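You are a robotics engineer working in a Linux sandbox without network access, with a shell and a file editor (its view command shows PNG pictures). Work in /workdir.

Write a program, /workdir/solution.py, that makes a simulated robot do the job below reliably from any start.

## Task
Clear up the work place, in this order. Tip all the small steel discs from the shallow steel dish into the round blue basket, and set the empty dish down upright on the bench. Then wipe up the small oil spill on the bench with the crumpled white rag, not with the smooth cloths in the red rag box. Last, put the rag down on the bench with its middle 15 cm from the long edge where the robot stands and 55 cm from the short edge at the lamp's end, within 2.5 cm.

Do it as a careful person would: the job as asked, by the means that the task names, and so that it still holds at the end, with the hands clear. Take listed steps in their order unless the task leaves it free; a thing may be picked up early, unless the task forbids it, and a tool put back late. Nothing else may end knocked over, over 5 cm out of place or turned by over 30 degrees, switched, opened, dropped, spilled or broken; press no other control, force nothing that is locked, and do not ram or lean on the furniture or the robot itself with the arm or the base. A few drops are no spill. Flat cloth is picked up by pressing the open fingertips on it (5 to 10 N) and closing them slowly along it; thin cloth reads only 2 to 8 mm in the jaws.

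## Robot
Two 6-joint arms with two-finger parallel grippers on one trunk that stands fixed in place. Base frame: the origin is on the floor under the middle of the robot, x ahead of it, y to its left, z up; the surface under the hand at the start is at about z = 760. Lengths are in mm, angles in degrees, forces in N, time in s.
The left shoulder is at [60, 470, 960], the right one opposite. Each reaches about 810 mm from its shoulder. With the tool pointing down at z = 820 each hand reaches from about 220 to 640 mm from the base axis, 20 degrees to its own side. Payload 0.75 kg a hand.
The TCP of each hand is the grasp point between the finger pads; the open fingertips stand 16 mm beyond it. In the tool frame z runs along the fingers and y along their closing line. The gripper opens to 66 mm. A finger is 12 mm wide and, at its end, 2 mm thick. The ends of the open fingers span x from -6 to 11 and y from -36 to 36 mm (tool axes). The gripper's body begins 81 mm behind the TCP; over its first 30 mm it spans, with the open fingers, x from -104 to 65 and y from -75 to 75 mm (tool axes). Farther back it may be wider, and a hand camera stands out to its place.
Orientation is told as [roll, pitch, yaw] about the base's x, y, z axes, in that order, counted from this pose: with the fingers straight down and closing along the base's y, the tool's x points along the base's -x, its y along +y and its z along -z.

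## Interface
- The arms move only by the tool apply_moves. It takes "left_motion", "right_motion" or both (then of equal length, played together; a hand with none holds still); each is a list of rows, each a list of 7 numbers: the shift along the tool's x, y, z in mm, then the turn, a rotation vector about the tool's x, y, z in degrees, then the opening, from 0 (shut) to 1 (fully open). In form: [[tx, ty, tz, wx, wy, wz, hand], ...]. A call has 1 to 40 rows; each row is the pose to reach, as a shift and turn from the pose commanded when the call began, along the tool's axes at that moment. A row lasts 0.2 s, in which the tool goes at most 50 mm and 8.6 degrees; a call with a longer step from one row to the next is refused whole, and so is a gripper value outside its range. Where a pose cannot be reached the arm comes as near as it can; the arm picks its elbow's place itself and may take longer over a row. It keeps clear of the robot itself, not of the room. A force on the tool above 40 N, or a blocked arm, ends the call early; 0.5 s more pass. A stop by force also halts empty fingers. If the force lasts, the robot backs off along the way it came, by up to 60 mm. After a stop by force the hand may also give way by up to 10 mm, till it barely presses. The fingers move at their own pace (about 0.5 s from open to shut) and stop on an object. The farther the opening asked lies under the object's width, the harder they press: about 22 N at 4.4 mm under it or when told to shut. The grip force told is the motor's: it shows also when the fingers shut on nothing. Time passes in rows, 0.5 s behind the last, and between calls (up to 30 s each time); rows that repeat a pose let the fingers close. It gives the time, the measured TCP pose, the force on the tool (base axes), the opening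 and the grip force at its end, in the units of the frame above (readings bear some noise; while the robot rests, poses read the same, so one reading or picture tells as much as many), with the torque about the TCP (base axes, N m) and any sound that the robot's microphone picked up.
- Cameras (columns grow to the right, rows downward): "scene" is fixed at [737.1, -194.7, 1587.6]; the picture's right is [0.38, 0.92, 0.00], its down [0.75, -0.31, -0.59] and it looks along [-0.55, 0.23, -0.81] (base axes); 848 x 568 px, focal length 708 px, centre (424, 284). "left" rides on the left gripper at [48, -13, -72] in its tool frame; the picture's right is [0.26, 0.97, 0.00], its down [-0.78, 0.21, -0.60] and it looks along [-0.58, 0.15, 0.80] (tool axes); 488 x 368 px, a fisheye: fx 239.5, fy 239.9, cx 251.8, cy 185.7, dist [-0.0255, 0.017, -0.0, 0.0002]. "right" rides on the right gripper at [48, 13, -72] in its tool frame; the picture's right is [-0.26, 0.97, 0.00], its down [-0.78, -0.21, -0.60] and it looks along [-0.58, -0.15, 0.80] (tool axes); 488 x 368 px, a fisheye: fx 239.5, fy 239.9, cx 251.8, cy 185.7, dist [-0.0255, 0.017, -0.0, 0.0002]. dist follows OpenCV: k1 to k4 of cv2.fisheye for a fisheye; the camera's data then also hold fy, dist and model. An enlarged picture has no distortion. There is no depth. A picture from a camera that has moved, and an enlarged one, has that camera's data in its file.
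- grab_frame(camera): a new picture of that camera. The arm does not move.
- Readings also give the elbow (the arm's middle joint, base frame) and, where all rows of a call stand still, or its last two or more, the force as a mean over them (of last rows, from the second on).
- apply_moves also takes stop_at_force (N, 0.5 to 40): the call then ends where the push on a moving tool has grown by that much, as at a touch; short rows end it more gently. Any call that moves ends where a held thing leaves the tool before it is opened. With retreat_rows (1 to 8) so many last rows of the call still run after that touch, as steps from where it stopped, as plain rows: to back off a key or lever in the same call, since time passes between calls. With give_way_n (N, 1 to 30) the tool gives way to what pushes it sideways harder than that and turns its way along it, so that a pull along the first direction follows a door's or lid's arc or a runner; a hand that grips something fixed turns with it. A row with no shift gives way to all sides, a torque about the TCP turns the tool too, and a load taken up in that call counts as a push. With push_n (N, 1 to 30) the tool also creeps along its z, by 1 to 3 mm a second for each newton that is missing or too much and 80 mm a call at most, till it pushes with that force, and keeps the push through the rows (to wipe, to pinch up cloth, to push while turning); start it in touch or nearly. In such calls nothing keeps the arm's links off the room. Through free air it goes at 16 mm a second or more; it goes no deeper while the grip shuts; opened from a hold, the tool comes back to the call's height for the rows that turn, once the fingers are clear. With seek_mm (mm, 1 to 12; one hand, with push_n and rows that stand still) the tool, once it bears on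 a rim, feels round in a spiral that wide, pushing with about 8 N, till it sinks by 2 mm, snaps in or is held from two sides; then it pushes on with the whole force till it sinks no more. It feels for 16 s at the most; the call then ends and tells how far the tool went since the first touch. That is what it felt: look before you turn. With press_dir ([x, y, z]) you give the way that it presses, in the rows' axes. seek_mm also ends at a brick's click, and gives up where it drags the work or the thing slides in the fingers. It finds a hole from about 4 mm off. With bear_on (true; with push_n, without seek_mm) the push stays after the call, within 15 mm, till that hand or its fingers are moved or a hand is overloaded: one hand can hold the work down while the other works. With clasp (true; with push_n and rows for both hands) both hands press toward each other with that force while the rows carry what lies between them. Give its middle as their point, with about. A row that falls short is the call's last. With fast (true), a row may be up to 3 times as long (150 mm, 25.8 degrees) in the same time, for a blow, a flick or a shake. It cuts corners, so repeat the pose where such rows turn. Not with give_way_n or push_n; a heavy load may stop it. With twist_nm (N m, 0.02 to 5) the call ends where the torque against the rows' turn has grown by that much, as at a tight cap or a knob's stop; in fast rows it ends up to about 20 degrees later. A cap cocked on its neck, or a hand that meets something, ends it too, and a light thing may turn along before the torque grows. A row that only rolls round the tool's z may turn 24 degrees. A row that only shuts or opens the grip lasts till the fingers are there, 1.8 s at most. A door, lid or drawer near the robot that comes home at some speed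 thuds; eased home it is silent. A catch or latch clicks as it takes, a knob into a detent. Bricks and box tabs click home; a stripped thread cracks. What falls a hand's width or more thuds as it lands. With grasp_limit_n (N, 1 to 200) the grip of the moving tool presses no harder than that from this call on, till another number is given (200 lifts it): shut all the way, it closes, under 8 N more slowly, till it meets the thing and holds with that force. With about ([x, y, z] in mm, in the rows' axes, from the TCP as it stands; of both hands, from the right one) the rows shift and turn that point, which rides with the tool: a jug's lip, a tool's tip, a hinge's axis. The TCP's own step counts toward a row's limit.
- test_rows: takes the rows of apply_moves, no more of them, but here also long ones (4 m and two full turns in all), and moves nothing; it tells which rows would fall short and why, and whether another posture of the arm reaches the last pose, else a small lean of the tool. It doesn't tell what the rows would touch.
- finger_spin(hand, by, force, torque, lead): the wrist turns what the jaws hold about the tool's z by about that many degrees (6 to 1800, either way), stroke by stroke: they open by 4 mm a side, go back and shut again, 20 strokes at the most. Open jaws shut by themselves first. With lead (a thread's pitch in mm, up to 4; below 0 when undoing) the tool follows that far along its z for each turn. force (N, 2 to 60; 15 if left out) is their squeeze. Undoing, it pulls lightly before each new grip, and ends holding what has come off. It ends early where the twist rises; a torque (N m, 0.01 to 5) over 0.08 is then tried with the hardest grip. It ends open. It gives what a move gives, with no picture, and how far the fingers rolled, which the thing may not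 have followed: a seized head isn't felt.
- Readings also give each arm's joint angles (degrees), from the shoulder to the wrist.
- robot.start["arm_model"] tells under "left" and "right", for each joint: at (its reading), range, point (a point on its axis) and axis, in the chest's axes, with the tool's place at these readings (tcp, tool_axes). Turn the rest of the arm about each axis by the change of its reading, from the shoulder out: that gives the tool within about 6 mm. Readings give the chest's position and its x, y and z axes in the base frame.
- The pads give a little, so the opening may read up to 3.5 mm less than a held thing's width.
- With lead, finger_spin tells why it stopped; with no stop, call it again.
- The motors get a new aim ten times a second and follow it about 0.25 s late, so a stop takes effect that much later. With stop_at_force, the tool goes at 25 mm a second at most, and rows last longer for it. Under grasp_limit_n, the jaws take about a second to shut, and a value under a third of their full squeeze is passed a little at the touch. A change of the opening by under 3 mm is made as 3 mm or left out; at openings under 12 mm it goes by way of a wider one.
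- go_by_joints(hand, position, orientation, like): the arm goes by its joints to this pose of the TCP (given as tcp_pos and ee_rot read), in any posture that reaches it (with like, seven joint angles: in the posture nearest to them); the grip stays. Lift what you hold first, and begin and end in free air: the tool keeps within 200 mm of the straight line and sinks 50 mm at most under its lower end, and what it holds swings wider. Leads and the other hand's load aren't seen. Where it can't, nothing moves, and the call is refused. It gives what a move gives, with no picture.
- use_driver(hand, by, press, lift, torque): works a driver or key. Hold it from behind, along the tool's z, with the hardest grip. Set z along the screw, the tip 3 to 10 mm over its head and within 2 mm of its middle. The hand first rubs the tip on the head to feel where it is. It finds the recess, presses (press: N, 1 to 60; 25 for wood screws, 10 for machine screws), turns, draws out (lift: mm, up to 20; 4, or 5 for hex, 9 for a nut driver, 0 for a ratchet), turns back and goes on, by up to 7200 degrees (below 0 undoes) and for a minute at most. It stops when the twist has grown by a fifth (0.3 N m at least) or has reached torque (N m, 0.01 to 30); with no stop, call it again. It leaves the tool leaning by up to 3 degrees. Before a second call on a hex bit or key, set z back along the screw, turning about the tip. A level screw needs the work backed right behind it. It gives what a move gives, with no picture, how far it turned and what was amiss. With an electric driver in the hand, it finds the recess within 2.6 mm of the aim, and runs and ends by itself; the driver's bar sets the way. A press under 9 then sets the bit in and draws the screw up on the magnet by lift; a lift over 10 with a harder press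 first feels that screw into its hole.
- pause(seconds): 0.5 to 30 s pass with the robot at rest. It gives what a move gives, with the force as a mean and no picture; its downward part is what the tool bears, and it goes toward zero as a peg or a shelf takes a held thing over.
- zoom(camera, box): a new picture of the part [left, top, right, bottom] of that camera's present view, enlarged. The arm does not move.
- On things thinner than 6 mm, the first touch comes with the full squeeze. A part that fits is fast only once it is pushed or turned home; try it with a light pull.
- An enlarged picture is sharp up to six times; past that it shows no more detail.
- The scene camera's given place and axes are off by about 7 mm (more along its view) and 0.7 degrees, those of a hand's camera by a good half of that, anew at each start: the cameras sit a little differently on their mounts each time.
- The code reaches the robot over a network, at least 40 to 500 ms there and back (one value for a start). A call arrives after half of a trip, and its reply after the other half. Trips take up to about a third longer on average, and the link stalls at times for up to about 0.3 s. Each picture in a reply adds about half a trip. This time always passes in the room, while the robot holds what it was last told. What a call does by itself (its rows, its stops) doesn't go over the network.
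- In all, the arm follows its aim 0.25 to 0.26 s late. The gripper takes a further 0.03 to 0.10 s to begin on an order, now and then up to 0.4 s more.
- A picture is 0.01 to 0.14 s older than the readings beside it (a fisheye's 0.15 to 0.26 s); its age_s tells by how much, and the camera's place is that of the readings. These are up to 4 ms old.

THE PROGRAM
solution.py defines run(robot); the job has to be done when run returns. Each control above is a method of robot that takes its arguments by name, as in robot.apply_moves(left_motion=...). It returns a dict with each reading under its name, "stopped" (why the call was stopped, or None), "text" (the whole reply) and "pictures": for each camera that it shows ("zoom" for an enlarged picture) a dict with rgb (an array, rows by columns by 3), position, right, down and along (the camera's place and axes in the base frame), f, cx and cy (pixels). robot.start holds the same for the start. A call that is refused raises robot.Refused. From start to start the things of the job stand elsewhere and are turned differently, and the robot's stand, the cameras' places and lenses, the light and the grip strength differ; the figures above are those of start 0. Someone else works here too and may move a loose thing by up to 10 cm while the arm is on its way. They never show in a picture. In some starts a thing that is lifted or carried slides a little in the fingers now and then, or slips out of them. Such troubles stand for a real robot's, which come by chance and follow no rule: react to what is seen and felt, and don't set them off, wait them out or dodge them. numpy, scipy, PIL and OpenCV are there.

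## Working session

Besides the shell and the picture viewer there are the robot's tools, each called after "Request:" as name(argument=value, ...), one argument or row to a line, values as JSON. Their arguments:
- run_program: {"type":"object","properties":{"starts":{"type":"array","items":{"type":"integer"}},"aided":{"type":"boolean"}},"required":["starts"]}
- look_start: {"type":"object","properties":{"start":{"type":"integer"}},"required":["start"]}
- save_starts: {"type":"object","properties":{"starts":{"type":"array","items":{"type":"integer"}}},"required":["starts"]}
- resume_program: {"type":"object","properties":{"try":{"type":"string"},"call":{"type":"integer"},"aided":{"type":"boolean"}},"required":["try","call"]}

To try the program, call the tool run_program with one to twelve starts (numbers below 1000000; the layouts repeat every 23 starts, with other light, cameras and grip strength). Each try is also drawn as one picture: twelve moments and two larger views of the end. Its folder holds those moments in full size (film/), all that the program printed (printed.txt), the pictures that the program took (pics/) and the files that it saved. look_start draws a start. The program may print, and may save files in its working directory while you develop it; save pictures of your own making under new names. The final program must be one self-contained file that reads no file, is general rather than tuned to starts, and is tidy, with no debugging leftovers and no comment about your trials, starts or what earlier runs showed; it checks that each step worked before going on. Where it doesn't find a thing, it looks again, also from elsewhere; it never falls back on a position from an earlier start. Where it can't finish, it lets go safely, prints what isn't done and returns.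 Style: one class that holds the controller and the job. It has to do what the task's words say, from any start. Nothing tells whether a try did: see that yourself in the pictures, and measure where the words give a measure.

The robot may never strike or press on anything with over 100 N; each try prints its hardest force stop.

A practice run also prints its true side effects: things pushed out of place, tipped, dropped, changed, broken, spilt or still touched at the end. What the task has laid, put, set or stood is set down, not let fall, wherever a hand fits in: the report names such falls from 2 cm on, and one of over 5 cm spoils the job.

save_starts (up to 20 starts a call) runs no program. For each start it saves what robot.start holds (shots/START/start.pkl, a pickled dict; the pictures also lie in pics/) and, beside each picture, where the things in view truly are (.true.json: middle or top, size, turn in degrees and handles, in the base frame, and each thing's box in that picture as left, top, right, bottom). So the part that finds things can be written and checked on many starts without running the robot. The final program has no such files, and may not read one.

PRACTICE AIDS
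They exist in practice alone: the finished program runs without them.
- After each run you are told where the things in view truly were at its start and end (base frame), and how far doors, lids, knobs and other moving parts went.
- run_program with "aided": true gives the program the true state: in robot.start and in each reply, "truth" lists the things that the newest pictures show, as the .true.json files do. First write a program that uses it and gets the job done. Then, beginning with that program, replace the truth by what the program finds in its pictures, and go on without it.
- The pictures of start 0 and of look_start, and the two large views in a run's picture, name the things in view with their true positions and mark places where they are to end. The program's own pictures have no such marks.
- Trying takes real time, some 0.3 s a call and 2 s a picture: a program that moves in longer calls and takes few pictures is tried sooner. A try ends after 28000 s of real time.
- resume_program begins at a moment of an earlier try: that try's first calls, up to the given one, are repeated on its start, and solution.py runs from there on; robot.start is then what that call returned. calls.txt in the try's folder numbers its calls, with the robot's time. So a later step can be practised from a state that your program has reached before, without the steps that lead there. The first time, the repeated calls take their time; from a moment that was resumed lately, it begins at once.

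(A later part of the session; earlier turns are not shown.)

```bash
cd /workdir; sed -n 1060,1246p solution.py; grep -nE "open\(|imwrite|pickle|truth|import " solution.py; python3 -m pyflakes solution.py 2>&1 | head
```

```text
                    pass

    # The rag

    def note_spill_and_rag(self, view):
        """Keep the places of the spill and the rag where a picture shows them whole."""
        spills = [patch for patch in self.oil_in(view)[0] if patch.area > 400 and patch.cut < 0.05
                  and np.linalg.norm(patch.centre - view.pose[:2, 3]) < 280]
        if spills:
            self.spill = max(spills, key=lambda patch: patch.area)
        rag = self.rag_in(view)
        if rag is not None:
            self.rag = rag.centre

    def find_spill(self):
        """Look over the right of the bench for the spill and the rag."""
        edge = self.where("long")[0]
        stations = ((150, -100, 190, 45, 5), (130, -130, 190, 0, 18), (120, -30, 220, 20, 12), (140, -230, 230, 0, 12),
                    (200, -120, 250, 70, 10))
        for count, (x, y, height, yaw, pitch) in enumerate(stations, 1):
            self.travel("right", tool_at((edge + x, y), BENCH_Z + height, yaw, pitch))
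            self.note_spill_and_rag(self.look("right", ("basket", "long")))
            if count >= 2 and self.spill is not None and self.rag is not None:
                return
        raise RuntimeError("the spill was not found" if self.spill is None else "the rag was not found")

    def pinch_rag(self, hand):
        """Press the open fingertips on the rag's middle, close them slowly and lift."""
        for least in (0.7, 0.45, 0.2):
            pose = self.hand_for(self.rag, [hand])[1]
            self.move(hand, [shifted(pose, UP * 54)], step=35)
            view = self.look(hand)
            if np.mean(np.r_[0, self.sample(view, view.colours.white, ring(self.rag, [8, 16], BENCH_Z + 8))]) > least:
                break
            self.find_rag(hand)
        else:
            raise RuntimeError("the rag was not found from close by")
        self.move(hand, [shifted(pose, UP * 10)], step=10)
        self.press(hand, 6)
        self.holding[hand], self.rag_laid = "rag", False
        self.close_along_bench(hand, 7)
        self.nudge(hand, UP * 125, 20)
        if not self.holds(hand):
            raise RuntimeError("the fingers missed the rag")

    def lay_rag(self, hand, xy):
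        """Lower the held rag onto a place and let go of it there."""
        pose = self.hand_for(xy, [hand])[1]
        self.rise(hand, 130)
        self.move(hand, [shifted(pose, UP * 114)], step=25)
        self.move(hand, [shifted(pose, UP * 8)], step=15)
        self.centre_over(hand, pose[:2, 3], 6)
        if not self.holds(hand):
            raise RuntimeError("the rag has left the fingers")
        self.set_jaws(hand, 1)
        self.holding[hand], self.rag, self.rag_laid = None, xy, True
        self.rise(hand, 135)

    def wipe(self, oil, margin=14.0):
        """Rub the held rag to and fro over these points in close lanes, from the other side at each pass."""
        outward = unit(oil.mean(0) - self.shoulder("right")[:2])
        pose = self.hand_for(oil.mean(0), ["right"], np.max((oil - oil.mean(0)) @ outward) + 2 * margin)[1]
        across = unit(pose[:2, 1])
        along = np.array([across[1], -across[0]]) * (1 if self.passes % 2 else -1)
        depth, width = (oil - oil.mean(0)) @ along, (oil - oil.mean(0)) @ across
        corners = []
        for lane, level in enumerate(np.arange(depth.min() - margin / 2, depth.max() + margin + 3, 6.0)):
            near = width[np.abs(depth - level) <= np.abs(depth - level).min() + margin]
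            ends = [near.min() - margin, near.max() + margin][::1 if lane % 2 else -1]
            corners += [shifted(pose, [*(level * along + end * across), 3]) for end in ends]
        self.move("right", [shifted(corners[0], UP * 100), shifted(corners[0], UP * 6)], step=25)
        self.press("right", 6)
        lift = self.aim["right"][2, 3] - self.aims_along("right", corners[:1], 50)[-1][2, 3]
        self.press("right", 6, [shifted(aim, UP * lift) for aim in self.aims_along("right", corners, 14)])
        self.nudge("right", UP * 125, 25)
        if not self.holds("right"):
            raise RuntimeError("the rag has left the fingers")

    def oil_traces(self):
        """The points at and round the spill's place that still show oil."""
        for offset in ((25, -115), (-10, -130), (60, -100)):
            self.move("right", [tool_at(self.spill.centre + offset, BENCH_Z + 135)])
            view = self.enlarged(self.look("right", ("basket", "long")), self.spill.centre, 75)
            found, shown = self.oil_in(view, speck=0)
            if shown[cell_of(self.spill.points)].mean() > 0.95:
                return [patch.points for patch in found
                        if patch.cut < 0.1 and np.linalg.norm(patch.centre - self.spill.centre) < 70]
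        raise RuntimeError("the wiped place could not be seen")

    def hand_over_spot(self):
        """A free place for the rag that both arms reach."""
        return self.free_spot([self.where("long")[0] + 85, 0], 75, self.inside("dish", CELLS) < -80)

    def wipe_up(self):
        """Wipe with the right hand until two looks in a row show no oil, and leave the rag for the left hand."""
        self.park("left")
        if not self.passes:
            self.find_spill()
        self.find_rag("right")
        self.pinch_rag("right")
        traces, clean_looks = [], 0
        while clean_looks < 2:
            self.passes += 1
            self.wipe(np.concatenate([self.spill.points, *traces]))
            if self.passes >= 2:
                traces = self.oil_traces()
                clean_looks = 0 if traces else clean_looks + 1
            if self.passes >= MOST_PASSES:
                break
        if traces:
            self.undone.add("wipe off a last trace of oil")
        self.lay_rag("right", self.hand_over_spot())

    def put_rag_away(self):
        """Lay the rag on its place, anew if it is seen to lie off it."""
        for allowed in (10, 10, 12, 14, 18):
            hand = self.hand_for(self.rag)[0]
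            self.park("right" if hand == "left" else "left")
            miss = self.find_rag(hand).centre - self.goal()
            if self.rag_laid and np.linalg.norm(miss) < allowed:
                return
            self.pinch_rag(hand)
            self.lay_rag(hand, self.goal() if hand == "left" else self.hand_over_spot())
        raise RuntimeError("the rag does not stay on its place")

    # The job

    def let_go(self, hand):
        """Set down what a hand still holds, note where it lost a thing, and lift the open hand clear."""
        thing, self.holding[hand] = self.holding[hand], None
        tool = self.tool(hand)
        if thing == "dish":
            self.trail.append(place(tool, np.linalg.inv(dish_grip())[:3, 3])[:2])
            if self.holds(hand):
                self.set_dish_down(self.free_spot(self.where("dish"), 70))
            else:
                self.relocate("dish", self.trail[-1])
        elif thing == "rag":
            self.rag = tool[:2, 3]
            if self.holds(hand):
                self.lay_rag(hand, self.free_spot(self.rag, 70))
        elif thing == "disc" and self.holds(hand):
            self.lay_disc_in(hand)
        elif self.holds(hand):
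            for _ in range(3):
                self.press(hand, 2)
            self.set_jaws(hand, DISH_OPENING / FULL_OPENING)
        self.rise(hand, 135)
        if self.opening[hand] < 1:
            self.set_jaws(hand, 1, 1)

    def attempt(self, step, tries):
        """Run a step; after a mishap let go and begin it anew. Returns the last mishap, or None."""
        for _ in range(tries):
            try:
                return step()
            except self.mishaps as error:
                mishap = str(error) or type(error).__name__
            for hand in [*ARM_STATE] * 2:
                with suppress(*self.mishaps):
                    self.let_go(hand)
        return mishap

    def run(self):
        for hand in ARM_STATE:
            self.rag_in(self.take_in(hand, self.robot.start["pictures"][hand], ("basket", "dish", "long")))
        steps = ((self.survey, 2, "look over the bench"),
                 (self.empty_dish, 5, "empty the dish into the basket and set it down"),
                 (self.gather_discs, 10, "make sure that no disc lies beside the basket"),
                 (self.wipe_up, 6, "wipe up the oil"),
                 (self.put_rag_away, 6, "put the rag on its place"))
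        for index, (step, tries, what) in enumerate(steps):
            mishap = self.attempt(step, tries)
            if mishap:
                print(f"Could not {what}: {mishap}.")
                self.undone.add(what)
            if mishap and step != self.gather_discs:
                self.undone.update(later for *_, later in steps[index:])
                break
        for hand in ARM_STATE:
            self.attempt(lambda: self.park(hand), 2)
        if self.undone:
            print("Not done: " + "; ".join(sorted(self.undone)) + ".")


def run(robot):
    ClearUp(robot).run()
8:from contextlib import suppress
9:from types import SimpleNamespace
11:import cv2
12:import numpy as np
13:from scipy.ndimage import map_coordinates
14:from scipy.spatial.transform import Rotation
python3.13: No module named pyflakes
```

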